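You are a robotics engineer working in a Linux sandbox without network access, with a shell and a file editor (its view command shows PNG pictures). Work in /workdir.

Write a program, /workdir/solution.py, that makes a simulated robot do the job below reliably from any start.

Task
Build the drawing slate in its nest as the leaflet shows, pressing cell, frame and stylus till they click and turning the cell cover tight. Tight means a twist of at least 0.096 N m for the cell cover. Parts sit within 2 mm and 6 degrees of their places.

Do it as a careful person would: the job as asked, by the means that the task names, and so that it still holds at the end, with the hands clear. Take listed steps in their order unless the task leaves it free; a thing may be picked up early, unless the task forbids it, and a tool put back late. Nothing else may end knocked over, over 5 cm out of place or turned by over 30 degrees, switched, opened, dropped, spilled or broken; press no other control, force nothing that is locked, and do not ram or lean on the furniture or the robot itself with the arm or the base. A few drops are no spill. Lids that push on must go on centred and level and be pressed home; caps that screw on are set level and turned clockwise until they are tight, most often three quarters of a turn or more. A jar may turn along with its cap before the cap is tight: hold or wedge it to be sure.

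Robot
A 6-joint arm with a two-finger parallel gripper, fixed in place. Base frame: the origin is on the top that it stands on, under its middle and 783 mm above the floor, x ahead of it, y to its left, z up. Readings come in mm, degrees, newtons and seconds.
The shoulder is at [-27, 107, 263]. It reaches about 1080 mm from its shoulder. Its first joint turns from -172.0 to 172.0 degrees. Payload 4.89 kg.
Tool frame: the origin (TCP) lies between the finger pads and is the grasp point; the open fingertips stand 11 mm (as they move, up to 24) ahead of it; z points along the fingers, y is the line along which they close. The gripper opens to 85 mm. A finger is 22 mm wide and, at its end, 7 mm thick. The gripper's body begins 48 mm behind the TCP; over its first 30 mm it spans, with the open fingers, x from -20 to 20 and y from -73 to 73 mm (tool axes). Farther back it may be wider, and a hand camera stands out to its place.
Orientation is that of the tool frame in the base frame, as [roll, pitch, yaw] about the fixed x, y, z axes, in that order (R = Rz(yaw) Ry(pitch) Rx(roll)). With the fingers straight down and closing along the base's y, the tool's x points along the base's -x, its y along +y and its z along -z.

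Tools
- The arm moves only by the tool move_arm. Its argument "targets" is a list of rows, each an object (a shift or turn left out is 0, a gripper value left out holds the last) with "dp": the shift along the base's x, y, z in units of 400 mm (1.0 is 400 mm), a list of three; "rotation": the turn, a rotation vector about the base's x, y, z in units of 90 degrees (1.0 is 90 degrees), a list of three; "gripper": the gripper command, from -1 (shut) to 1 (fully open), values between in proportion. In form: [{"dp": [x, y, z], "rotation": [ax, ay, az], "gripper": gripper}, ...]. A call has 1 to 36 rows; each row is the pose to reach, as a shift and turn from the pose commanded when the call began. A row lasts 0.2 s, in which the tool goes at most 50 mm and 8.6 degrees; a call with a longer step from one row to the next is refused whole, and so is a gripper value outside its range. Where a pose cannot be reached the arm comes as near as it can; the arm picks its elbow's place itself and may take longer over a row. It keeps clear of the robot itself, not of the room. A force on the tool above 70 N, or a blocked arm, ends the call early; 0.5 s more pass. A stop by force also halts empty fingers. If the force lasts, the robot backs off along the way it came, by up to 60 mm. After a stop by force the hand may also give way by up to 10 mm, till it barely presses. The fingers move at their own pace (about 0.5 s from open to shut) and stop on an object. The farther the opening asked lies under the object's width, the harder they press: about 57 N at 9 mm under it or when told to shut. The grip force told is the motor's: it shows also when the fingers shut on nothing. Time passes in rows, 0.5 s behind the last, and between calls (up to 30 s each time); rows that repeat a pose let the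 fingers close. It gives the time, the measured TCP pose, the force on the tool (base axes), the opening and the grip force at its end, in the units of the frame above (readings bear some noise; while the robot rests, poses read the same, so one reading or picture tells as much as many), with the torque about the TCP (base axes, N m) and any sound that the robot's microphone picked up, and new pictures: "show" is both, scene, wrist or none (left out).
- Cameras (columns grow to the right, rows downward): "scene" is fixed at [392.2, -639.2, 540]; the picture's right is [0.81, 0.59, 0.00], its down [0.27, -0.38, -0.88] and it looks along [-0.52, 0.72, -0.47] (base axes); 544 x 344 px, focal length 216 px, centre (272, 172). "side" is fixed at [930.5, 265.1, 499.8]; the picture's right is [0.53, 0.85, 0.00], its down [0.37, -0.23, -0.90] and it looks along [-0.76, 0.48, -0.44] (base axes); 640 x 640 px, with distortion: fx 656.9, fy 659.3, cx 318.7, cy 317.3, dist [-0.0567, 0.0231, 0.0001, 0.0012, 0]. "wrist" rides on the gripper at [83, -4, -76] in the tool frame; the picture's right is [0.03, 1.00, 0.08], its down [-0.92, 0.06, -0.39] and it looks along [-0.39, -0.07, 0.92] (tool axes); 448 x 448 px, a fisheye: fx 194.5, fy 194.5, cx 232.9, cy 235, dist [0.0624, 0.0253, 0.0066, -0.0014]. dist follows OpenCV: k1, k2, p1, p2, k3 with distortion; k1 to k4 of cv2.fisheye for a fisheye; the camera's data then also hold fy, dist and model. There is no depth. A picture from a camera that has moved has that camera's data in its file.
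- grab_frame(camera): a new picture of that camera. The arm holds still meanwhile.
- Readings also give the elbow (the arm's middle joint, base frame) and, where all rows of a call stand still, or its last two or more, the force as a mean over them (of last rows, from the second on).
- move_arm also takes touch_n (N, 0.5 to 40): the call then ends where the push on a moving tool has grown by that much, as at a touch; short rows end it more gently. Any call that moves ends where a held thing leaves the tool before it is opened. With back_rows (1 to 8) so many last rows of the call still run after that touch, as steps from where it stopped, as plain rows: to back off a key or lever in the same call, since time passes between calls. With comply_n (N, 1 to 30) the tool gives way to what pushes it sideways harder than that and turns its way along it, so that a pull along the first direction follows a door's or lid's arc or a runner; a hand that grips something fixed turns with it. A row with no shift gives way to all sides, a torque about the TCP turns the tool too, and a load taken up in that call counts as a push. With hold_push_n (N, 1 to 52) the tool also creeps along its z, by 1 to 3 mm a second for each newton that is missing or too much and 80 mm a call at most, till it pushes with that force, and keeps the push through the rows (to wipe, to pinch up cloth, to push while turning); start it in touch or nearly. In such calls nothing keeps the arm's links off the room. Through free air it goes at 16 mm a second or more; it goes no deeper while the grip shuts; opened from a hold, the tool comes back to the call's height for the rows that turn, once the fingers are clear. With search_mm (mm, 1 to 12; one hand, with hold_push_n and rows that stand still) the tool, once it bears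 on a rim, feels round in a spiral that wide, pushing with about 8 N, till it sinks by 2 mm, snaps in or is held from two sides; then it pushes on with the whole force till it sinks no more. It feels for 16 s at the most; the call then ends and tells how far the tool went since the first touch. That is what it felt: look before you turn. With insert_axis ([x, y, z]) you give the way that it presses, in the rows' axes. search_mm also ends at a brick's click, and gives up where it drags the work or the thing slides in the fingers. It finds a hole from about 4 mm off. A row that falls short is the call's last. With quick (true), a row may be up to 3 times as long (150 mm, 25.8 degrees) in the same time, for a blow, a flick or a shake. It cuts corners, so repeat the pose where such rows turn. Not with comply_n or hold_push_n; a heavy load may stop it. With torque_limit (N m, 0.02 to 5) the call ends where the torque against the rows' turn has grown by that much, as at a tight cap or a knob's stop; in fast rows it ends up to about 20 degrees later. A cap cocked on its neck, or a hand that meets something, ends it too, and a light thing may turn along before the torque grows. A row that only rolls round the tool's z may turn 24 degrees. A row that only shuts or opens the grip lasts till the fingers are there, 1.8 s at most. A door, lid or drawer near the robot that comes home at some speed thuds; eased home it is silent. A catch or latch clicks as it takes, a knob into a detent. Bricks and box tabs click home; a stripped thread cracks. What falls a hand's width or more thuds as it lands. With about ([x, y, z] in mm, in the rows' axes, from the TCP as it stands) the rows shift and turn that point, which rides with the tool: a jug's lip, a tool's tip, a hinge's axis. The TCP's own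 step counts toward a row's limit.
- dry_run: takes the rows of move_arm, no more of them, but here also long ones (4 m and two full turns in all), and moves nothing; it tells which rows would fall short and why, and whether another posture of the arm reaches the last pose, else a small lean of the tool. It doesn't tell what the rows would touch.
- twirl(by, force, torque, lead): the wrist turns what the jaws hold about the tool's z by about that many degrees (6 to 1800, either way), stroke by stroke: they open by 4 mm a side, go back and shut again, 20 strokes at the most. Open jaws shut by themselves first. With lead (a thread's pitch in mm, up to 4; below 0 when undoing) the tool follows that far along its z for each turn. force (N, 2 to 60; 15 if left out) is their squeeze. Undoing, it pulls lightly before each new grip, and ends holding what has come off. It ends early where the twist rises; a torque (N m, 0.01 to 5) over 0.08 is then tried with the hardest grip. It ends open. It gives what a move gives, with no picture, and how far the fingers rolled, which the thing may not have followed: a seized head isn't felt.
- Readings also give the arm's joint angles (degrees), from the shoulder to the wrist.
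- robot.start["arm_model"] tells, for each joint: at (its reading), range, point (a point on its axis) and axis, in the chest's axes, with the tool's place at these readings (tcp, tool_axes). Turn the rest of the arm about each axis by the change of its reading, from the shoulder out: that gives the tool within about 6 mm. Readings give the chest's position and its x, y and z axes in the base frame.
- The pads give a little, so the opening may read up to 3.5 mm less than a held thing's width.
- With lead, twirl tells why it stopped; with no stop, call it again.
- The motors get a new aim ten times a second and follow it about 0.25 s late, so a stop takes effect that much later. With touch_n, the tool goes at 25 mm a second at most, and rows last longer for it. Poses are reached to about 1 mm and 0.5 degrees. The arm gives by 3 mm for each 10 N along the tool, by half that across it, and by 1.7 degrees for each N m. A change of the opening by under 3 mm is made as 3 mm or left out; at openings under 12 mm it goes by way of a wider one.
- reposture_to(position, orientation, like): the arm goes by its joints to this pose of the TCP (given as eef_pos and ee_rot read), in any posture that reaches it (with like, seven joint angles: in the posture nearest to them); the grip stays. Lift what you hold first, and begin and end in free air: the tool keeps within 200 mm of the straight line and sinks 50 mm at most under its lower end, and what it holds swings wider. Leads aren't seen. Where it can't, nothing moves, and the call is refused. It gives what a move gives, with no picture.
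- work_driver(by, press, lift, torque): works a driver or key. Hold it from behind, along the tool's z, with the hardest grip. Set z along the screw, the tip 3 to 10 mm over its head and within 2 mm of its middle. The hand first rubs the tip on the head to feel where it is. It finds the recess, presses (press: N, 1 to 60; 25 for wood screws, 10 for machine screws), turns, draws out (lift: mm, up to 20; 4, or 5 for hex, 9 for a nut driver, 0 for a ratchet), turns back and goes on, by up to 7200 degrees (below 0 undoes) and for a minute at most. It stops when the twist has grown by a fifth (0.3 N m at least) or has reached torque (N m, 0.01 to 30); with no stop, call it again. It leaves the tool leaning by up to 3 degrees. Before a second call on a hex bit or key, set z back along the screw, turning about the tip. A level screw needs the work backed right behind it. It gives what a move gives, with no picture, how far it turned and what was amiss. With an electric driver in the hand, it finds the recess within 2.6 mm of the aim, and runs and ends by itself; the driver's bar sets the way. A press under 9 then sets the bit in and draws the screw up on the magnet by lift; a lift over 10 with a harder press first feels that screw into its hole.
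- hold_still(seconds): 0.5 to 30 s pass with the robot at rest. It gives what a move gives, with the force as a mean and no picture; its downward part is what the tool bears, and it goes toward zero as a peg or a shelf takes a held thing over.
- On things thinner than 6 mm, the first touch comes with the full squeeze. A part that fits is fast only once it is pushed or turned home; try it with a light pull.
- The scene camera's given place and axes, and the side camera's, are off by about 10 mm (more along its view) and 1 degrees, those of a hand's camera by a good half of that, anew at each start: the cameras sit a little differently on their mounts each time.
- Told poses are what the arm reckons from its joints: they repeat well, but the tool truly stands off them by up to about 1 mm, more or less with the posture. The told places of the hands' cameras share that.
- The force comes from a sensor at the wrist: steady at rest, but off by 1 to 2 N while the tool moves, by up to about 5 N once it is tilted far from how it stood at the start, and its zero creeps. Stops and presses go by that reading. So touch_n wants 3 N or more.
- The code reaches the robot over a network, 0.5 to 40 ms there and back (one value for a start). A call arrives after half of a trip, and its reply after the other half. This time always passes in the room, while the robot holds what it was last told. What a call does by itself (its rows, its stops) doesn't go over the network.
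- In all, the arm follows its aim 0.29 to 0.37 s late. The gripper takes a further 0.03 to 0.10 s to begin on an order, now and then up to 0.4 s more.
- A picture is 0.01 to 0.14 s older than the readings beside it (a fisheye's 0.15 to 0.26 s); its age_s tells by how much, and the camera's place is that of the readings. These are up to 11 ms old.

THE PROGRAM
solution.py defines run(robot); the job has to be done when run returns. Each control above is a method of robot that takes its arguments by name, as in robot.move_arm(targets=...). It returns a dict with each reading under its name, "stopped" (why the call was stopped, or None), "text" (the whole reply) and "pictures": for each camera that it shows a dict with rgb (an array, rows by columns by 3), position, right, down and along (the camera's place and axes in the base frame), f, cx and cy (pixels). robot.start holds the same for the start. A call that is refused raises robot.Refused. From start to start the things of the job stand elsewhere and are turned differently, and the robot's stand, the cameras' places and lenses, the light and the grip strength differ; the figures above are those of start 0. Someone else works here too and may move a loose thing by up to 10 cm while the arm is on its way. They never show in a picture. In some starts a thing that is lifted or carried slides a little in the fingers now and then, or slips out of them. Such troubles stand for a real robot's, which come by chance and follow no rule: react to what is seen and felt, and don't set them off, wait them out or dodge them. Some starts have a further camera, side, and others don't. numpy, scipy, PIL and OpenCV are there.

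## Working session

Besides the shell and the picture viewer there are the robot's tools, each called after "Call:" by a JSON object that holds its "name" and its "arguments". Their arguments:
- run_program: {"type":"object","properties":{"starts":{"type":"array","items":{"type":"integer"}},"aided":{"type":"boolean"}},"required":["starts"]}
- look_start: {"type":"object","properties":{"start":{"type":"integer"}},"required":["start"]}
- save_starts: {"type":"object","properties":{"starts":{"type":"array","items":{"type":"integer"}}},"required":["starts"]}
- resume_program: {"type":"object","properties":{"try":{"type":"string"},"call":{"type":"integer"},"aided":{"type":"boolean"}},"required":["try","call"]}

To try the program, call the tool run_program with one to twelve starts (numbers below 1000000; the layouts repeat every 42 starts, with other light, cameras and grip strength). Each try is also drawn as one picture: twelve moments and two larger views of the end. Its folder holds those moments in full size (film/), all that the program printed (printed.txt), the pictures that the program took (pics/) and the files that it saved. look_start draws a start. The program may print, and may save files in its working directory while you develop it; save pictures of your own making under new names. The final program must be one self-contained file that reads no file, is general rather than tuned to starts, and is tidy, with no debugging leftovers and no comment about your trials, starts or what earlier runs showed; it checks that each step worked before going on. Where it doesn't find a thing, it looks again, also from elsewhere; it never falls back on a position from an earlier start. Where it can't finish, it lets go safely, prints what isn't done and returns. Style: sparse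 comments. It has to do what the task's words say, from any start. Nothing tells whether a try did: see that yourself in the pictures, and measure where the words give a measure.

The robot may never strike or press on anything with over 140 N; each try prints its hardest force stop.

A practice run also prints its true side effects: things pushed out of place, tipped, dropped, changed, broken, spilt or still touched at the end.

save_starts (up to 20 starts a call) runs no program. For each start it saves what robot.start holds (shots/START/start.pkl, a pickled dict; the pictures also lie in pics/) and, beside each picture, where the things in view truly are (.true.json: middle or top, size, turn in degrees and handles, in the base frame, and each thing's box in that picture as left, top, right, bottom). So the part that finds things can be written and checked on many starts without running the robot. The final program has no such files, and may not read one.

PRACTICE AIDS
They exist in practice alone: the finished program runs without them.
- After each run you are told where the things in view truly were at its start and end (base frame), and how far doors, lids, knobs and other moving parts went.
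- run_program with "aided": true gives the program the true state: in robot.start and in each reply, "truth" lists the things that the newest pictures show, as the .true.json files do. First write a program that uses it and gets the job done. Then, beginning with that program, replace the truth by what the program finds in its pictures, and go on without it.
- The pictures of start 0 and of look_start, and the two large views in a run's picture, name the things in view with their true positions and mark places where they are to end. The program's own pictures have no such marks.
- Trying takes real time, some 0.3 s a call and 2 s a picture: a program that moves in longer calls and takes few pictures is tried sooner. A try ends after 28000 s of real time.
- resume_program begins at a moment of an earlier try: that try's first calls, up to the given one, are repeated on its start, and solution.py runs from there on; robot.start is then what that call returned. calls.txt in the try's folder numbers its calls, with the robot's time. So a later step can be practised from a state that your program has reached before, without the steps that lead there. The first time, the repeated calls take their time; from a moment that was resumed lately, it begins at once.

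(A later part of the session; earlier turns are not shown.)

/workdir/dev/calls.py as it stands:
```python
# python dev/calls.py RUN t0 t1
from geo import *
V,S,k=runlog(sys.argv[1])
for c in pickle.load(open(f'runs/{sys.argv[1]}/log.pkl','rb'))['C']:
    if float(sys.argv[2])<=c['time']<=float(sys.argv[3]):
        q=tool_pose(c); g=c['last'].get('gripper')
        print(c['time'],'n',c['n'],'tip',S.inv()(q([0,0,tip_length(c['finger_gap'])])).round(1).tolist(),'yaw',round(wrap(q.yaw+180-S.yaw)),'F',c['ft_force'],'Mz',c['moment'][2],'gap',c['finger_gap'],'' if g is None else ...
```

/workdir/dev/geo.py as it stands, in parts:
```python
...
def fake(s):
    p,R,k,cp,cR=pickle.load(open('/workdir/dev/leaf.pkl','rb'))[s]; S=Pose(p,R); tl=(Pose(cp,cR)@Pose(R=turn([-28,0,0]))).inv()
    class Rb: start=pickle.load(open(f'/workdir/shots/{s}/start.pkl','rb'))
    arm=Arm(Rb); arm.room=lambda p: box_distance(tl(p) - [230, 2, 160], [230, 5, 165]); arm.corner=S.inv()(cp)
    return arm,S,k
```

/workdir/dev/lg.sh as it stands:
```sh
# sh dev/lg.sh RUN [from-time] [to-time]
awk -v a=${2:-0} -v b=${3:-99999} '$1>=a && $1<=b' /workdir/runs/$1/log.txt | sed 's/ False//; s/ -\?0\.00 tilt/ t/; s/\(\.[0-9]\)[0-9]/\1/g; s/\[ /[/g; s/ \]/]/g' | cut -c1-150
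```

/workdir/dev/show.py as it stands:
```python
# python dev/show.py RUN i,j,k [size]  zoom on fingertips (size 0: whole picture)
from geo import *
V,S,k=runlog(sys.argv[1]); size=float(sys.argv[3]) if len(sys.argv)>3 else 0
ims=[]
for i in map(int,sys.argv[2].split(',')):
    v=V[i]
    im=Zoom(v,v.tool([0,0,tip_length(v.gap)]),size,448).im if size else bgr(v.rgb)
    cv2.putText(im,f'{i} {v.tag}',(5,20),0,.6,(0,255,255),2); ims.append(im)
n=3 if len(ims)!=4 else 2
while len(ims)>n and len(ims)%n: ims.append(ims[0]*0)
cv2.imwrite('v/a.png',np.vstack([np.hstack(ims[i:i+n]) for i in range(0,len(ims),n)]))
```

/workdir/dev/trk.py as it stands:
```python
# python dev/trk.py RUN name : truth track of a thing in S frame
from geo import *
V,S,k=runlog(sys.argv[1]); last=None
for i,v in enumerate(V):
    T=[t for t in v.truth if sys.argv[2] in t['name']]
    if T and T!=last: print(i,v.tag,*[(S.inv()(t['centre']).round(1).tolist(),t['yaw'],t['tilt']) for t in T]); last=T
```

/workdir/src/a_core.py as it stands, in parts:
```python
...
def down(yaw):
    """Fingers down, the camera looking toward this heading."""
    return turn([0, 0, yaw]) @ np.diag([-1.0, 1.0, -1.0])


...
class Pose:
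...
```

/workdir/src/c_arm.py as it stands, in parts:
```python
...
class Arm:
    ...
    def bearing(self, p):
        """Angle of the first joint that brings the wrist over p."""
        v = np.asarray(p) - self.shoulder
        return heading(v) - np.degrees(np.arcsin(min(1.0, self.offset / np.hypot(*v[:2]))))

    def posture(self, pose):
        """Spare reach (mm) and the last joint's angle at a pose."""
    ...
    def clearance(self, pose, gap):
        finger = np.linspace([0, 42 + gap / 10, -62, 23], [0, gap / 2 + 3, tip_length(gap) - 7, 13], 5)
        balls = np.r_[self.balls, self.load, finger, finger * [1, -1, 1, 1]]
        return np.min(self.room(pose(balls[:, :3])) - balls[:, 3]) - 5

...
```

```bash
cd /workdir && sh dev/lg.sh 029_start16 215 600; python dev/trk.py 029_start16 circuit;  python dev/trk.py 029_start16 "slate back"; python dev/show.py 029_start16 31,36,41,42,63,64
```

```text
  217 #30 inspect board [-189.0 -76.6 5.8] 155.1 0.0 [0.8 0.6] | err [-0.5 -0.0 -0.5] 0.7 tilt 0
  217 #30 choose 40.4 19.5 [0. -19.0 26.2] lean 0.0 yaw -30.0
  228 #30 felt 0.7
  231 #31 pre [0.0 -0.1 0.7] [0.7 0.6 0.6] | err [-0.4 -0.2 0.1] 0.7 tilt 0
  239 #31 touched 2.0
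  239 #31 TROUBLE board something is in the way beside the board
  251 #33 inspect board [-189.0 -76.9 5.8] 155.0 0.0 [0.7 0.7] | err [-0.2 -0.1 -0.5] 0.6 tilt 0
  251 #33 choose 55.7 19.5 [0.3 -18.7 27.8] lean 18.0 yaw 45.0
  263 #33 felt 0.7
  267 #34 pre [0.1 -0.1 0.7] [0.6 0.6 0.6] | err [-0.0 -0.2 0.1] 0.4 tilt 0
  276 #35 grip [0.2 0. -1.5] -0.0 16.2 | hand [-5.0 13.6 3.6] 137 tilt 3
  277 #35 TROUBLE board stopped in row 4: the held thing left the tool; the commanded pose is now the measured one
  287 #37 inspect board [-190.4 -74.9 5.9] 158.7 0.0 [0.7 0.6] | err [-0.2 0.5 -0.4] 0.3 tilt 0
  287 #37 choose 53.7 19.5 [1.5 -17.5 27.4] lean 12.0 yaw 45.0
  298 #37 felt 0.6
  301 #38 pre [-0.1 -0.0 0.6] [0.6 0.5 0.6] | err [-0.4 -0.4 0.2] 0.2 tilt 0
  317 #39 grip [0.1 -0. -0.5] 0.9 20.8 | hand [-6.3 12.9 3.3] 135 tilt 0
  326 #40 carried 0.9 | hand [-5.7 12.2 3.1] 135 tilt 0
  331 #40 poke 0 0 [-0.5 -0.0 0.1] [0.7, 0.8, 0.4]
  346 #42 inspect board [55.4 0.8 6.6] 1.1 0.0 [0.7 0.6] | err [-0.1 0.1 -0.4] 0.8 tilt 0
  346 #42 CHECK board [-0.1 0.8 -0.8] 1.1 0.1
  358 #42 press board 8.9
  360 #42 HEIGHT board 8.5 
  361 #42 TROUBLE board the board is not down on its seat
  375 #44 inspect board [55.4 0.8 6.3] 1.1 0.0 [0.7 0.6] | err [-0.2 0.1 -0.6] 0.8 tilt 0
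  375 #44 CHECK board [-0.1 0.8 -1.0] 1.1 0.1
  384 #46 inspect board [55.3 0.7 6.8] 1.0 0.0 [0.7 0.5] | err [-0.1 0.0 -0.2] 0.7 tilt 0
  384 #46 CHECK board [-0.1 0.7 -0.6] 1.0 0.1
  392 #46 press board 10.0
  394 #46 HEIGHT board 10.0 
  395 #46 TROUBLE board the board is not down on its seat
  411 #48 inspect board [55.4 0.7 7.6] 1.0 0.0 [0.6 0.5] | err [-0.1 0.2 0.6] 0.6 tilt 0
  411 #48 CHECK board [-0.0 0.7 0.2] 1.0 0.1
  421 #50 inspect board [55.4 0.7 6.9] 0.9 0.0 [0.6 0.6] | err [-0.1 0.1 -0.1] 0.6 tilt 0
  421 #50 CHECK board [-0.1 0.7 -0.5] 0.9 0.1
  429 #50 press board 6.6
  430 #50 HEIGHT board 5.6 
  432 #50 TROUBLE board the board is not down on its seat
  448 #52 inspect board [55.4 0.4 7.3] 0.9 0.0 [0.6 0.5] | err [0.1 0.1 0.3] 0.6 tilt 0
  448 #52 CHECK board [-0.0 0.4 -0.1] 0.9 0.1
  459 #54 inspect board [54.9 0.5 7.5] 1.1 0.0 [0.6 0.5] | err [0.0 -0.3 0.5] 0.7 tilt 0
  459 #54 CHECK board [-0.5 0.5 0.0] 1.1 0.1
  467 #54 press board 6.8
  469 #54 HEIGHT board 6.3 
  470 #54 TROUBLE board the board is not down on its seat
  486 #56 inspect board [55.5 0.6 7.0] 1.0 0.0 [0.6 0.5] | err [-0.0 0.2 0.] 0.6 tilt 0
  486 #56 CHECK board [-0. 0.6 -0.4] 1.0 0.1
  498 #58 inspect board [55.1 0.5 7.4] 1.0 0.0 [0.6 0.5] | err [0.0 -0.1 0.4] 0.6 tilt 0
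  498 #58 CHECK board [-0.3 0.5 0.] 1.0 0.1
  507 #58 press board 1.4
  509 #58 HEIGHT board 1.3 
  510 #58 TROUBLE board the board is not down on its seat
  525 #60 inspect board [55.3 0.5 6.9] 1.1 0.0 [0.6 0.5] | err [0.0 0.0 -0.1] 0.7 tilt 0
  525 #60 CHECK board [-0.2 0.5 -0.5] 1.1 0.1
  534 #62 inspect board [55.4 0.8 6.7] 1.0 0.0 [0.6 0.6] | err [-0.2 0.1 -0.2] 0.7 tilt 0
  534 #62 CHECK board [-0.0 0.8 -0.7] 1.0 0.1
  547 #62 press board 4.3
  549 #62 HEIGHT board 3.6 
  550 #62 TROUBLE board the board is not down on its seat
  564 #64 inspect board [55.5 0.7 6.8] 1.1 0.0 [0.7 0.6] | err [-0.1 0.2 -0.1] 0.8 tilt 0
  564 #64 CHECK board [0.0 0.7 -0.6] 1.1 0.1
  574 #66 inspect board [55.5 0.4 7.0] 0.8 0.0 [0.6 0.5] | err [0.1 0.2 0.0] 0.5 tilt 0
  574 #66 CHECK board [0.0 0.4 -0.3] 0.8 0.1
  583 #66 press board 0.1
  585 #66 HEIGHT board -0.1 
0  ([-188.9, -77.2, 8.8], -117.0, 0)
35 board:grip ([-188.9, -77.2, 10.8], -115.0, 3)
36  ([-191.0, -75.2, 8.8], -113.0, 0)
38  ([-190.0, -75.2, 8.8], -113.0, 0)
39 board:grip ([-191.0, -74.2, 8.8], -113.0, 0)
40 board:carried ([56.3, -0.3, 25.4], 89.0, 0)
41  ([55.3, 0.6, 9.4], 89.0, 0)
67  ([55.3, 0.6, 9.4], 90.0, 0)
74  ([55.3, 0.6, 9.4], 89.0, 0)
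76  ([55.3, -0.4, 9.4], 89.0, 0)
81  ([55.3, 0.6, 9.4], 89.0, 0)
123  ([55.3, -0.4, 9.4], 89.0, 0)
132  ([55.3, 0.6, 9.4], 89.0, 0)
134  ([55.3, 0.6, 9.4], 88.0, 0)
139  ([56.3, -0.4, 9.4], 89.0, 0)
141  ([55.3, -0.4, 9.4], 89.0, 0)
0  ([-0.7, 0.3, 7.5], 88.0, 0)
5  ([0.3, 0.3, 7.5], 88.0, 0)
20  ([0.3, 0.3, 7.5], 89.0, 0)
27  ([0.3, 0.3, 7.5], 88.0, 0)
41  ([-0.7, 0.3, 7.5], 89.0, 0)
67  ([-0.7, 0.3, 7.5], 88.0, 0)
76  ([0.3, 0.3, 7.5], 88.0, 0)
81  ([-0.7, 0.3, 7.5], 88.0, 0)
103 key:shelved ([0.3, 0.3, 7.5], 89.0, 0)
104  ([0.3, 0.3, 7.5], 88.0, 0)
116  ([0.3, 0.3, 7.5], 89.0, 0)
132  ([-0.7, 0.3, 7.5], 89.0, 0)
134  ([-0.7, 0.3, 7.5], 88.0, 0)
139  ([0.3, -0.7, 7.5], 88.0, 0)
141  ([0.3, -0.7, 7.5], 89.0, 0)
```

View /workdir/v/a.png

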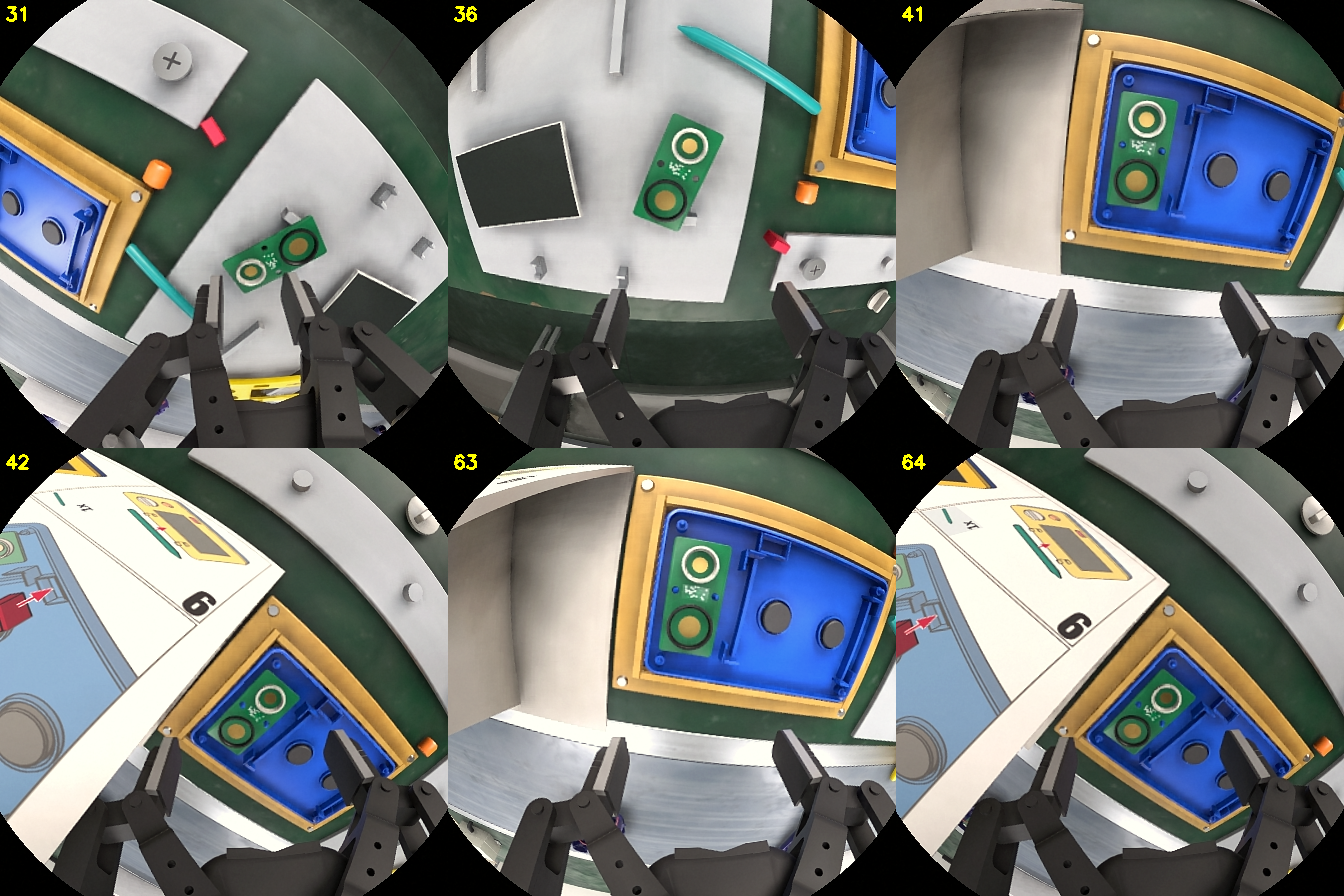

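```bash
cd /workdir && python dev/trk.py 029_start16 leaflet; python dev/calls.py 029_start16 346 361;  python dev/calls.py 029_start16 384 395; python dev/calls.py 029_start16 228 240 | tail -3;  python dev/calls.py 029_start16 270 278
```

```text
1  ([310.2, 11.8, 123.1], 89.0, 0)
43  ([311.1, 15.8, 123.1], 89.0, 0)
47  ([314.1, 15.9, 123.1], 89.0, 0)
51  ([313.1, 16.9, 123.1], 88.0, 0)
59  ([313.1, 17.9, 123.1], 88.0, 0)
67  ([313.1, 18.9, 123.1], 88.0, 0)
74  ([313.1, 17.9, 123.1], 88.0, 0)
75  ([331.0, 21.3, 123.1], 87.0, 0)
80 slider:carried ([331.0, 20.3, 123.1], 88.0, 0)
347.2 n 3 tip [51.9, 0.4, 49.3] yaw 131 F [-0.5, 0.0, -1.1] Mz -0.03 gap 85.2  0.1   
354.9 n 32 tip [57.2, -18.3, 23.5] yaw 0 F [2.7, -0.2, 5.1] Mz -0.14 gap 0.0 0.0 34.4   
356.5 n 10 tip [56.8, -17.8, 21.8] yaw -1 F [2.4, 1.4, 0.9] Mz -0.06 gap 0.0  35.2 {'touch_n': 3.5} stopped in row 5: the force on the tool changed by as much a 
358.4 n 6 tip [56.1, -18.8, 21.3] yaw 0 F [1.9, -0.4, 2.5] Mz -0.08 gap 0.0  35.2 {'hold_push_n': 3}  
360.4 n 6 tip [55.7, -18.7, 20.9] yaw 0 F [1.8, -0.9, 1.5] Mz -0.08 gap 0.0  35.7 {'hold_push_n': 3}  
384.0 n 17 tip [51.8, 1.4, 42.0] yaw 27 F [0.2, 0.0, -0.1] Mz -0.01 gap 85.2 85.0 0.0   
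385.5 n 3 tip [51.7, 1.3, 49.8] yaw 27 F [1.1, -1.1, -1.3] Mz 0.01 gap 85.2  0.1   
388.4 n 8 tip [56.6, -19.2, 23.8] yaw 0 F [3.3, -0.3, 4.1] Mz -0.13 gap 0.0 0.0 35.6   
390.0 n 10 tip [56.2, -19.2, 22.2] yaw 0 F [1.2, 0.3, 0.3] Mz -0.02 gap 0.0  34.9 {'touch_n': 3.5} stopped in row 5: the force on the tool changed by as much a 
391.9 n 6 tip [56.1, -17.9, 22.4] yaw 0 F [2.5, -0.3, 2.8] Mz -0.12 gap 0.0  35.0 {'hold_push_n': 3}  
393.8 n 6 tip [56.0, -18.0, 22.4] yaw 0 F [2.8, -0.2, 2.4] Mz -0.12 gap 0.0  35.2 {'hold_push_n': 3}  
394.8 n 1 tip [55.7, -17.8, 32.3] yaw 0 F [-0.2, 0.4, -1.1] Mz -0.01 gap 0.0  34.7   
234.9 n 5 tip [-181.1, -60.0, 16.8] yaw 125 F [0.3, -0.5, -0.6] Mz -0.01 gap 28.0 27.6 0.1   
236.6 n 5 tip [-181.1, -59.7, 17.1] yaw 125 F [0.6, 0.3, 0.0] Mz -0.01 gap 28.0 27.6 0.0   
238.7 n 6 tip [-181.0, -59.6, 11.0] yaw 125 F [0.4, -0.2, 0.4] Mz 0.0 gap 28.0  0.3 {'touch_n': 3.5} stopped in row 6: the force on the tool changed by as much a 
270.2 n 5 tip [-188.2, -62.1, 20.4] yaw -160 F [-0.1, 0.1, 0.0] Mz 0.01 gap 28.0 27.6 0.1   
272.0 n 5 tip [-188.7, -62.4, 20.1] yaw -160 F [0.6, -0.4, 0.1] Mz 0.0 gap 28.0 27.6 0.0   
273.9 n 6 tip [-188.7, -62.4, 11.7] yaw -160 F [1.0, 0.3, 0.5] Mz -0.02 gap 28.0  0.0 {'touch_n': 3.5}  
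275.6 n 3 tip [-188.0, -62.3, 12.7] yaw -160 F [0.9, 0.0, 4.4] Mz -0.01 gap 19.5 15.6 16.2   
276.8 n 5 tip [-188.8, -62.5, 22.2] yaw -160 F [-0.1, -0.4, -0.2] Mz 0.0 gap 13.2  0.0  stopped in row 4: the held thing left the tool; the commande 
```

```bash
cd /workdir && sh dev/lg.sh 029_start16 590 700; python dev/calls.py 029_start16 640 680; cat > dev/t.py <<'EOF'
from geo import *
arm,S,k=fake(16); print(arm.corner,k, S.yaw-arm.bearing(S([55,0,0])))
for p in ([53*k,-18*k,12+24],[53*k,15.5*k,12+24]):
  for yaw in range(-180,180,15):
    q=Pose(S(p),down(S.yaw+yaw)); print(yaw,round(arm.clearance(q,0)),round(arm.posture(q)[1]),end=' | ')
  print()
EOF
python dev/t.py
```

```text
  601 #68 inspect board [55.1 0.7 7.3] 1.1 0.0 [0.6 0.5] | err [-0.1 -0.1 0.3] -0.1 tilt 0
  601 #68 CHECK board [-0.3 0.7 -0.0] 1.1 0.1
  606 #70 inspect cell [-75.0 -141.1 4.5] -83.1 0.0 [0.8 0.8] | err [-0.3 0.3 -0.4] t 0
  606 #70 choose 10.6 20.9 [0. 0. 22.8] lean 0.0 yaw -58.8
  616 #70 felt -0.2
  619 #71 pre [0.0 0.0 -0.2] [0.8 0.8 0.7] | err [-0.3 0.3 -0.7] t 0
  633 #72 grip [0.1 -0. 0.0] -0.1 16.8 | hand [-0.2 -0.2 -3.8] 60 tilt 0
  637 #73 carried -0.1 | hand [0.3 0.3 -3.9] 60 tilt 0
  641 #73 poke 0 0 [0.1 0.2 -4.1] [0.2, -0.5, 1.1]
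  655 #75 inspect cell [54.8 16.3 11.0] -89.6 0.0 [0.9 0.8] | err [0.2 -0.0 0.3] t 0
  655 #75 CHECK cell [0.0 -0.5 1.9] -90.7 0.0
  663 #75 press cell 1.0
  665 #75 push 8 0.7 
  667 #75 push 14 -0.5 snap
  669 #75 HEIGHT cell -0.2 snap
  677 #77 inspect slider [-114.2 -119.6 -8.9] -24.8 0.0 [0.8 0.7] | err [0.2 0.7 -0.7] -0.2 tilt 0
  677 #77 choose 2.1 7.3 [0. 0. 34.9] lean 0.0 yaw 0.0
  682 #78 pre [0.1 0.2 0.1] [0.8 0.6 0.8] | err [0.3 0.9 -0.6] -0.4 tilt 0
  698 #79 grip [0.6 0. 0.1] -0.1 38.3 | hand [0.3 -0.3 0.7] 0 tilt 1
640.8 n 9 tip [54.9, 17.3, 11.9] yaw -59 F [0.2, -0.5, 1.1] Mz 0.03 gap 20.8  16.7 {'touch_n': 3.5} stopped in row 7: the force on the tool changed by as much a 
642.3 n 3 tip [55.0, 17.4, 12.4] yaw -59 F [0.2, 0.9, 1.4] Mz 0.03 gap 25.5 26.0 0.0   
644.2 n 6 tip [54.7, 17.4, 28.1] yaw -59 F [-0.2, -0.5, -1.4] Mz -0.01 gap 25.5  0.0   
645.6 n 3 tip [54.4, 17.1, 35.9] yaw -59 F [0.5, -0.8, -1.3] Mz 0.0 gap 25.5  0.0   
649.8 n 15 tip [16.5, -48.7, 39.4] yaw -122 F [0.6, -0.6, 0.0] Mz 0.01 gap 85.2 85.0 0.2   
655.2 n 19 tip [54.6, 16.1, 39.3] yaw -77 F [-0.1, -0.1, -0.8] Mz 0.01 gap 85.2 85.0 0.0   
656.6 n 3 tip [54.3, 16.1, 48.6] yaw -77 F [-0.6, -0.8, -2.1] Mz 0.01 gap 85.2  0.1   
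658.9 n 5 tip [54.6, 16.2, 20.5] yaw -74 F [0.2, -0.6, -0.7] Mz 0.03 gap 0.0 0.0 29.3   
661.5 n 10 tip [55.3, 16.1, 13.6] yaw -74 F [-0.3, 0.1, -0.3] Mz 0.02 gap 0.0  33.5 {'touch_n': 3.5} stopped in row 10: the force on the tool changed by as much  
663.4 n 6 tip [55.3, 16.0, 13.5] yaw -74 F [0.0, -0.4, 2.8] Mz 0.02 gap 0.0  34.0 {'hold_push_n': 3}  
665.4 n 6 tip [55.6, 16.0, 13.2] yaw -74 F [-0.6, -0.1, 8.1] Mz 0.02 gap 0.0  33.3 {'hold_push_n': 8}  
667.3 n 6 tip [55.8, 16.1, 11.9] yaw -74 F [-0.9, -1.9, 13.5] Mz 0.01 gap 0.0  34.0 {'hold_push_n': 14}  snap
669.2 n 6 tip [55.5, 15.9, 12.2] yaw -74 F [-1.0, 0.9, 3.8] Mz 0.01 gap 0.0  34.0 {'hold_push_n': 3}  
670.1 n 1 tip [54.5, 15.7, 21.5] yaw -74 F [0.2, 0.2, -2.0] Mz -0.01 gap 0.0  29.6   
671.5 n 3 tip [54.8, 15.7, 34.3] yaw -74 F [0.0, -0.8, -1.1] Mz -0.01 gap 0.0  29.4   
674.7 n 12 tip [-74.8, -186.2, 37.8] yaw -60 F [-0.4, 0.0, -1.3] Mz 0.02 gap 85.2 85.0 0.1   
676.8 n 6 tip [-115.9, -119.4, 38.1] yaw -60 F [-0.2, 0.3, -1.5] Mz 0.02 gap 85.2 85.0 0.1   
679.0 n 3 tip [-116.1, -119.2, 49.5] yaw -60 F [0.6, -0.4, -1.6] Mz 0.0 gap 85.2  0.0   
[103.94 -83.43  -7.99] 1.0518820431878764 3.2547356161454246
-180 -33 175 | -165 -24 160 | -150 -18 145 | -135 -6 130 | -120 -14 115 | -105 -20 100 | -90 -22 85 | -75 -16 70 | -60 -6 55 | -45 4 40 | -30 1 25 | -15 -10 10 | 0 -18 -5 | 15 -18 -20 | 30 -15 -35 | 45 -6 -50 | 60 -14 -65 | 75 -20 -80 | 90 -22 -95 | 105 -16 -110 | 120 -6 -125 | 135 4 -140 | 150 3 -155 | 165 -15 -170 | 
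-180 -12 178 | -165 0 163 | -150 -1 148 | -135 -9 133 | -120 -11 118 | -105 -5 103 | -90 4 88 | -75 4 73 | -60 2 58 | -45 -8 43 | -30 -15 28 | -15 -14 13 | 0 -12 -2 | 15 -1 -17 | 30 -1 -32 | 45 -9 -47 | 60 -11 -62 | 75 -5 -77 | 90 4 -92 | 105 4 -107 | 120 -1 -122 | 135 -13 -137 | 150 -28 -152 | 165 -30 -167 | 
```

```bash
cd /workdir
sh dev/lg.sh 029_start2 355 425 | grep -v TROU;  sh dev/lg.sh 029_start20 670 775; python dev/show.py 029_start2 46,47,48; cp v/a.png v/b.png;  python dev/show.py 029_start20 104,106,115; python -c "
import cv2,numpy as np
cv2.imwrite('v/a.png',np.vstack([cv2.imread('v/b.png'),cv2.imread('v/a.png')]))"
```

```text
  361 #47 inspect slider [116.2 -100.5 -7.7] -178.2 0.0 [0.8 0.8] True | err [-0.1 -0.4 -0.0] -0.5 tilt 90
  361 #47 votes [0.9 2.2] | err [-0.1 -0.4 -0.0] -0.5 tilt 90
  361 #47 choose 91.1 14.2 [0. 10. 25.9] lean 0.0 yaw -90.0
  366 #48 pre [0.0 -0.0 -0.1] [0.8 0.8 0.8] | err [-0.0 -0.4 -0.2] -0.5 tilt 90
  371 #48 touched 4.6
  385 #50 inspect slider [116.3 -100.2 -8.3] -178.4 0.0 [0.8 0.9] True | err [0.1 -0.3 -0.6] -0.7 tilt 90
  385 #50 votes [0.4 2.3] | err [0.1 -0.3 -0.6] -0.7 tilt 90
  385 #50 choose 115.6 14.2 [0. 10. 25.9] lean 0.0 yaw -90.0
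  390 #51 pre [0.0 -0.0 0.1] [0.8 0.9 0.8] | err [0.1 -0.3 -0.4] -0.7 tilt 90
  399 #51 touched 4.7
  412 #53 inspect slider [116.4 -100.4 -7.9] -178.6 0.0 [0.8 0.9] True | err [0.0 -0.4 -0.2] -0.9 tilt 90
  412 #53 votes [0.4 3.5] | err [0.0 -0.4 -0.2] -0.9 tilt 90
  412 #53 choose 140.0 14.2 [0. 10. 25.9] lean 0.0 yaw -90.0
  417 #54 pre [0.0 -0.0 -0.0] [0.8 0.9 0.8] | err [0.1 -0.5 -0.3] -0.3 tilt 90
  421 #54 touched 4.6
  676 #103 inspect frame [0.1 -0.2 9.2] -0.1 1.3 [0.6 0.6] | err [0.4 -0.1 -0.1] 0.0 tilt 0
  676 #103 CHECK frame [0.1 -0.2 0.1] -0.1 1.2
  682 #105 inspect cover [-325.3 56.8 -7.3] 88.7 0.0 [0.4 0.4] | err [-348.0 6.7 -6.] t 0
  682 #105 choose 1.3 27.0 [0. 0. 24.8] lean 0.0 yaw -90.1
  686 #106 pre [0.1 -0.1 0.0] [0.4 0.4 0.4] | err [-347.9 6.5 -5.9] t 0
  690 #106 touched 4.0
  690 #106 TROUBLE cover something is in the way beside the cover
  699 #108 inspect cover [-325.5 58.4 -6.4] 88.6 0.0 [0.4 0.4] | err [-349.2 7.7 -5.0] t 0
  699 #108 choose 4.4 27.0 [0. 0. 24.8] lean 0.0 yaw -90.1
  704 #109 pre [0.0 0.4 -1.5] [0.3 0.4 0.4] | err [-349.2 8.2 -6.5] t 0
  711 #109 touched 4.5
  711 #109 TROUBLE cover something is in the way beside the cover
  720 #111 inspect cover [-325.3 56.3 -12.7] 88.5 0.0 [0.3 0.5] | err [-347.6 6.2 -11.3] t 0
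  720 #111 choose 7.7 27.0 [0. 0. 24.8] lean 0.0 yaw -90.1
  725 #112 pre [-0. -0. -0.1] [0.3 0.5 0.1] | err [-347.6 6.2 -11.5] t 0
  725 #112 TROUBLE cover the cover is no longer there
  733 #114 inspect cover [-325.2 58.8 -7.5] 88.4 0.0 [0.4 0.4] | err [-349.2 8.1 -6.1] t 0
  733 #114 choose 7.8 27.0 [0. 0. 24.8] lean 0.0 yaw -90.1
  738 #115 pre [0.3 -0.4 0.1] [0.4 0.4 0.2] | err [-348.9 7.7 -6.0] t 0
  743 #115 touched 12.1
  743 #115 TROUBLE cover something is in the way beside the cover
  756 #118 inspect cover [-70.8 -182.1 -2.1] 117.2 0.0 [0.7 0.7] | err [1.0 0.1 -0.2] t 0
  756 #118 choose 2.5 27.0 [0. 0. 24.8] lean 0.0 yaw -90.1
  760 #119 pre [-0.0 0.0 -0.3] [0.7 0.7 0.5] | err [0.9 0.1 -0.6] t 0
  770 #120 grip [0.2 0. -0.4] 0.2 20.3 | hand [0.3 0.5 -5.7] -46 tilt 0
  775 #121 carried 0.2 | hand [0.6 0.0 -5.4] -45 tilt 0
```

View /workdir/v/a.png

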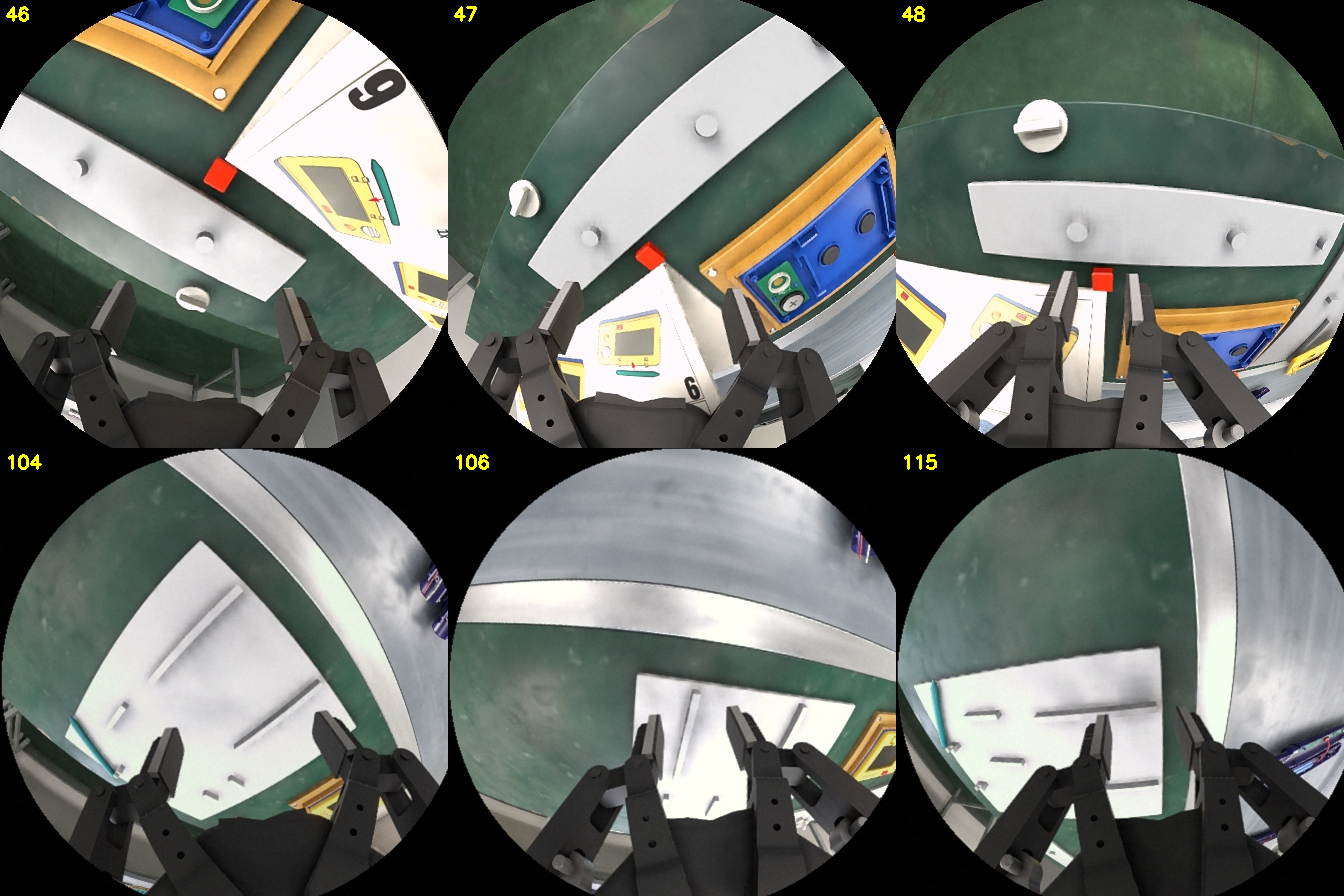

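```bash
cd /workdir && sh dev/lg.sh 029_start17 135 560; python dev/trk.py 029_start17 magnet | head -20
```

```text
  136 #21 press magnet -0.2
  138 #21 HEIGHT magnet -0.2 
  152 #23 inspect magnet [157.1 -167.6 6.4] 5.6 0.0 [0.8 0.7] | err [0.4 -0.0 -0.1] t 0
  152 #23 choose 27.5 17.7 [0.3 -0.3 26.1] lean 18.0 yaw -60.0
  161 #23 felt -0.6
  163 #24 pre [0.0 -0.0 -0.6] [0.8 0.5 0.0] | err [-1.4 3.9 2.2] t 41
  163 #24 TROUBLE magnet the magnet is no longer there
  178 #26 inspect magnet [158.7 -170.3 -1.4] 5.7 0.0 [0.3 0.3] | err [-0.1 1.1 -4.9] t 41
  227 #38 inspect magnet [159.1 -170.9 -1.8] 5.7 0.0 [0.4 0.3] | err [0.1 0.4 -5.3] t 41
  251 #44 inspect magnet [158.4 -170.3 -0.7] 5.7 0.0 [0.4 0.3] | err [-0.4 1.2 -4.2] t 41
  291 #53 inspect magnet [159.2 -171.0 -1.5] 5.7 0.0 [0.4 0.3] | err [0.3 0.3 -5.0] t 41
  309 #57 inspect magnet [158.8 -170.4 -0.9] 5.5 0.0 [0.3 0.4] | err [-0.0 1.0 -4.5] t 41
  356 #68 inspect magnet [158.7 -170.5 -1.1] 5.7 0.0 [0.3 0.3] | err [-0.1 0.9 -4.6] t 41
  380 #74 inspect magnet [158.6 -170.6 -1.3] 5.9 5.8 [0.4 0.4] | err [-0.0 0.7 -4.8] t 41
  380 #74 choose 32.4 17.7 [-1.3 1.3 26.3] lean 24.0 yaw -60.0
  384 #75 pre [-0.0 0.1 0.1] [0.4 0.3 0.3] | err [-0.1 0.8 -4.7] t 41
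  394 #76 grip [0.1 0. -0.4] -0.1 18.0 | hand [4.3 0.2 -5.3] -145 tilt 46
  403 #77 shelved [0.7 0.4 0.2] | hand [4.0 -0.6 -5.2] -145 tilt 42
  413 #79 inspect magnet [-16.0 23.5 1.9] 5.5 0.0 [0.7 0.6] | err [-0.1 -0.7 -0.7] t 0
  413 #79 choose 16.1 17.7 [0. 1.0 24.9] lean 6.0 yaw -14.9
  422 #79 felt 0.3
  425 #80 pre [-0.0 0.6 0.3] [0.6 0.7 0.8] | err [-0.1 -0.0 -0.3] t 0
  438 #81 grip [0.1 -0. -0.5] -0.1 18.7 | hand [-3.2 -0.4 -1.8] -131 tilt 0
  443 #82 carried -0.1 | hand [-3.0 -0.6 -1.7] -131 tilt 0
  459 #82 poke 0 0 [0.4 -0.7 -2.6] [0.8, -0.4, 0.9]
  472 #84 inspect magnet [4.7 0.3 2.0] 6.0 0.0 [0.8 0.7] | err [0.3 0.1 -0.5] t 0
  472 #84 CHECK magnet [0.8 0.3 -0.3] 6.0 0.1
  480 #84 press magnet -0.3
  482 #84 HEIGHT magnet -0.3 
  491 #86 inspect board [-209.7 -51.9 7.] 2.0 0.0 [0.6 0.6] | err [-0.3 0.0 0.5] 0.4 tilt 0
  491 #86 choose 18.5 61.2 [-6.2 0. 15.8] lean 6.0 yaw -0.0
  500 #86 felt -0.7
  503 #87 pre [0.4 -0.2 -0.7] [0.3 0.6 0.5] | err [0.1 -0.2 -0.2] 0.4 tilt 0
  517 #88 grip [-0. -0. -0.0] -0.1 18.4 | hand [-4.6 0.4 -4.7] 180 tilt 0
  521 #89 carried -0.1 | hand [-4.5 0.0 -5.0] 180 tilt 0
  537 #89 poke 0 0 [0.0 -0.2 0.3] [0.8, -0.4, 0.4]
  551 #91 inspect board [52.6 0.1 6.9] 0.0 0.0 [0.5 0.5] | err [0.9 0.1 0.2] 0.4 tilt 0
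  551 #91 CHECK board [0.3 0.1 -0.0] 0.0 0.1
0  ([45.9, -165.5, 9.3], -39.0, 0) ([156.6, -167.7, 9.0], -12.0, 0)
19 magnet:carried ([-39.7, -0.1, 17.2], 57.0, 0) ([156.6, -167.7, 9.0], -12.0, 0)
20  ([-39.7, -0.1, 5.2], 57.0, 0) ([156.6, -167.7, 9.0], -12.0, 0)
24  ([-39.7, -0.1, 5.2], 57.0, 0) ([159.0, -171.5, 6.0], -6.0, 41)
76 magnet:grip ([-39.7, -0.1, 5.2], 57.0, 0) ([161.9, -170.2, 6.0], -9.0, 46)
77 magnet:shelved ([-39.7, -0.1, 5.2], 57.0, 0) ([-16.8, 22.3, 10.1], -31.0, 42)
78  ([-39.6, -1.1, 5.2], 57.0, 0) ([-16.0, 24.3, 5.1], -41.0, 0)
81 magnet:grip ([-39.6, -1.1, 5.2], 57.0, 0) ([-17.0, 24.3, 5.1], -41.0, 0)
82 magnet:carried ([-39.6, -1.1, 5.2], 57.0, 0) ([2.5, 0.1, 17.1], 28.0, 0)
83  ([-39.7, -0.1, 5.2], 57.0, 0) ([4.5, 0.2, 5.1], 29.0, 0)
99  ([-40.6, -1.2, 5.2], 57.0, 0) ([3.5, 0.1, 5.1], 29.0, 0)
101  ([-39.6, -1.1, 5.2], 57.0, 0) ([3.5, 0.1, 5.1], 29.0, 0)
106  ([-39.8, 0.9, 5.2], 57.0, 0) ([3.4, 1.1, 5.1], 29.0, 0)
113  ([-38.7, 0.0, 5.2], 56.0, 0) ([4.5, 0.2, 5.1], 29.0, 0)
120  ([-38.7, 0.0, 5.2], 57.0, 0) ([4.5, 0.2, 5.1], 29.0, 0)
122  ([-38.7, 0.0, 5.2], 56.0, 0) ([4.5, 0.2, 5.1], 29.0, 0)
127  ([-39.6, -1.1, 5.2], 53.0, 0) ([3.6, -0.9, 5.1], 25.0, 0)
162  ([-40.7, -0.2, 5.2], 53.0, 0) ([3.6, -0.9, 5.1], 25.0, 0)
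164  ([-38.7, 0.0, 5.2], 53.0, 0) ([4.5, 0.2, 5.1], 25.0, 0)
169  ([-38.7, 0.0, 5.2], 53.0, 0) ([4.6, -0.8, 5.1], 25.0, 0)
```

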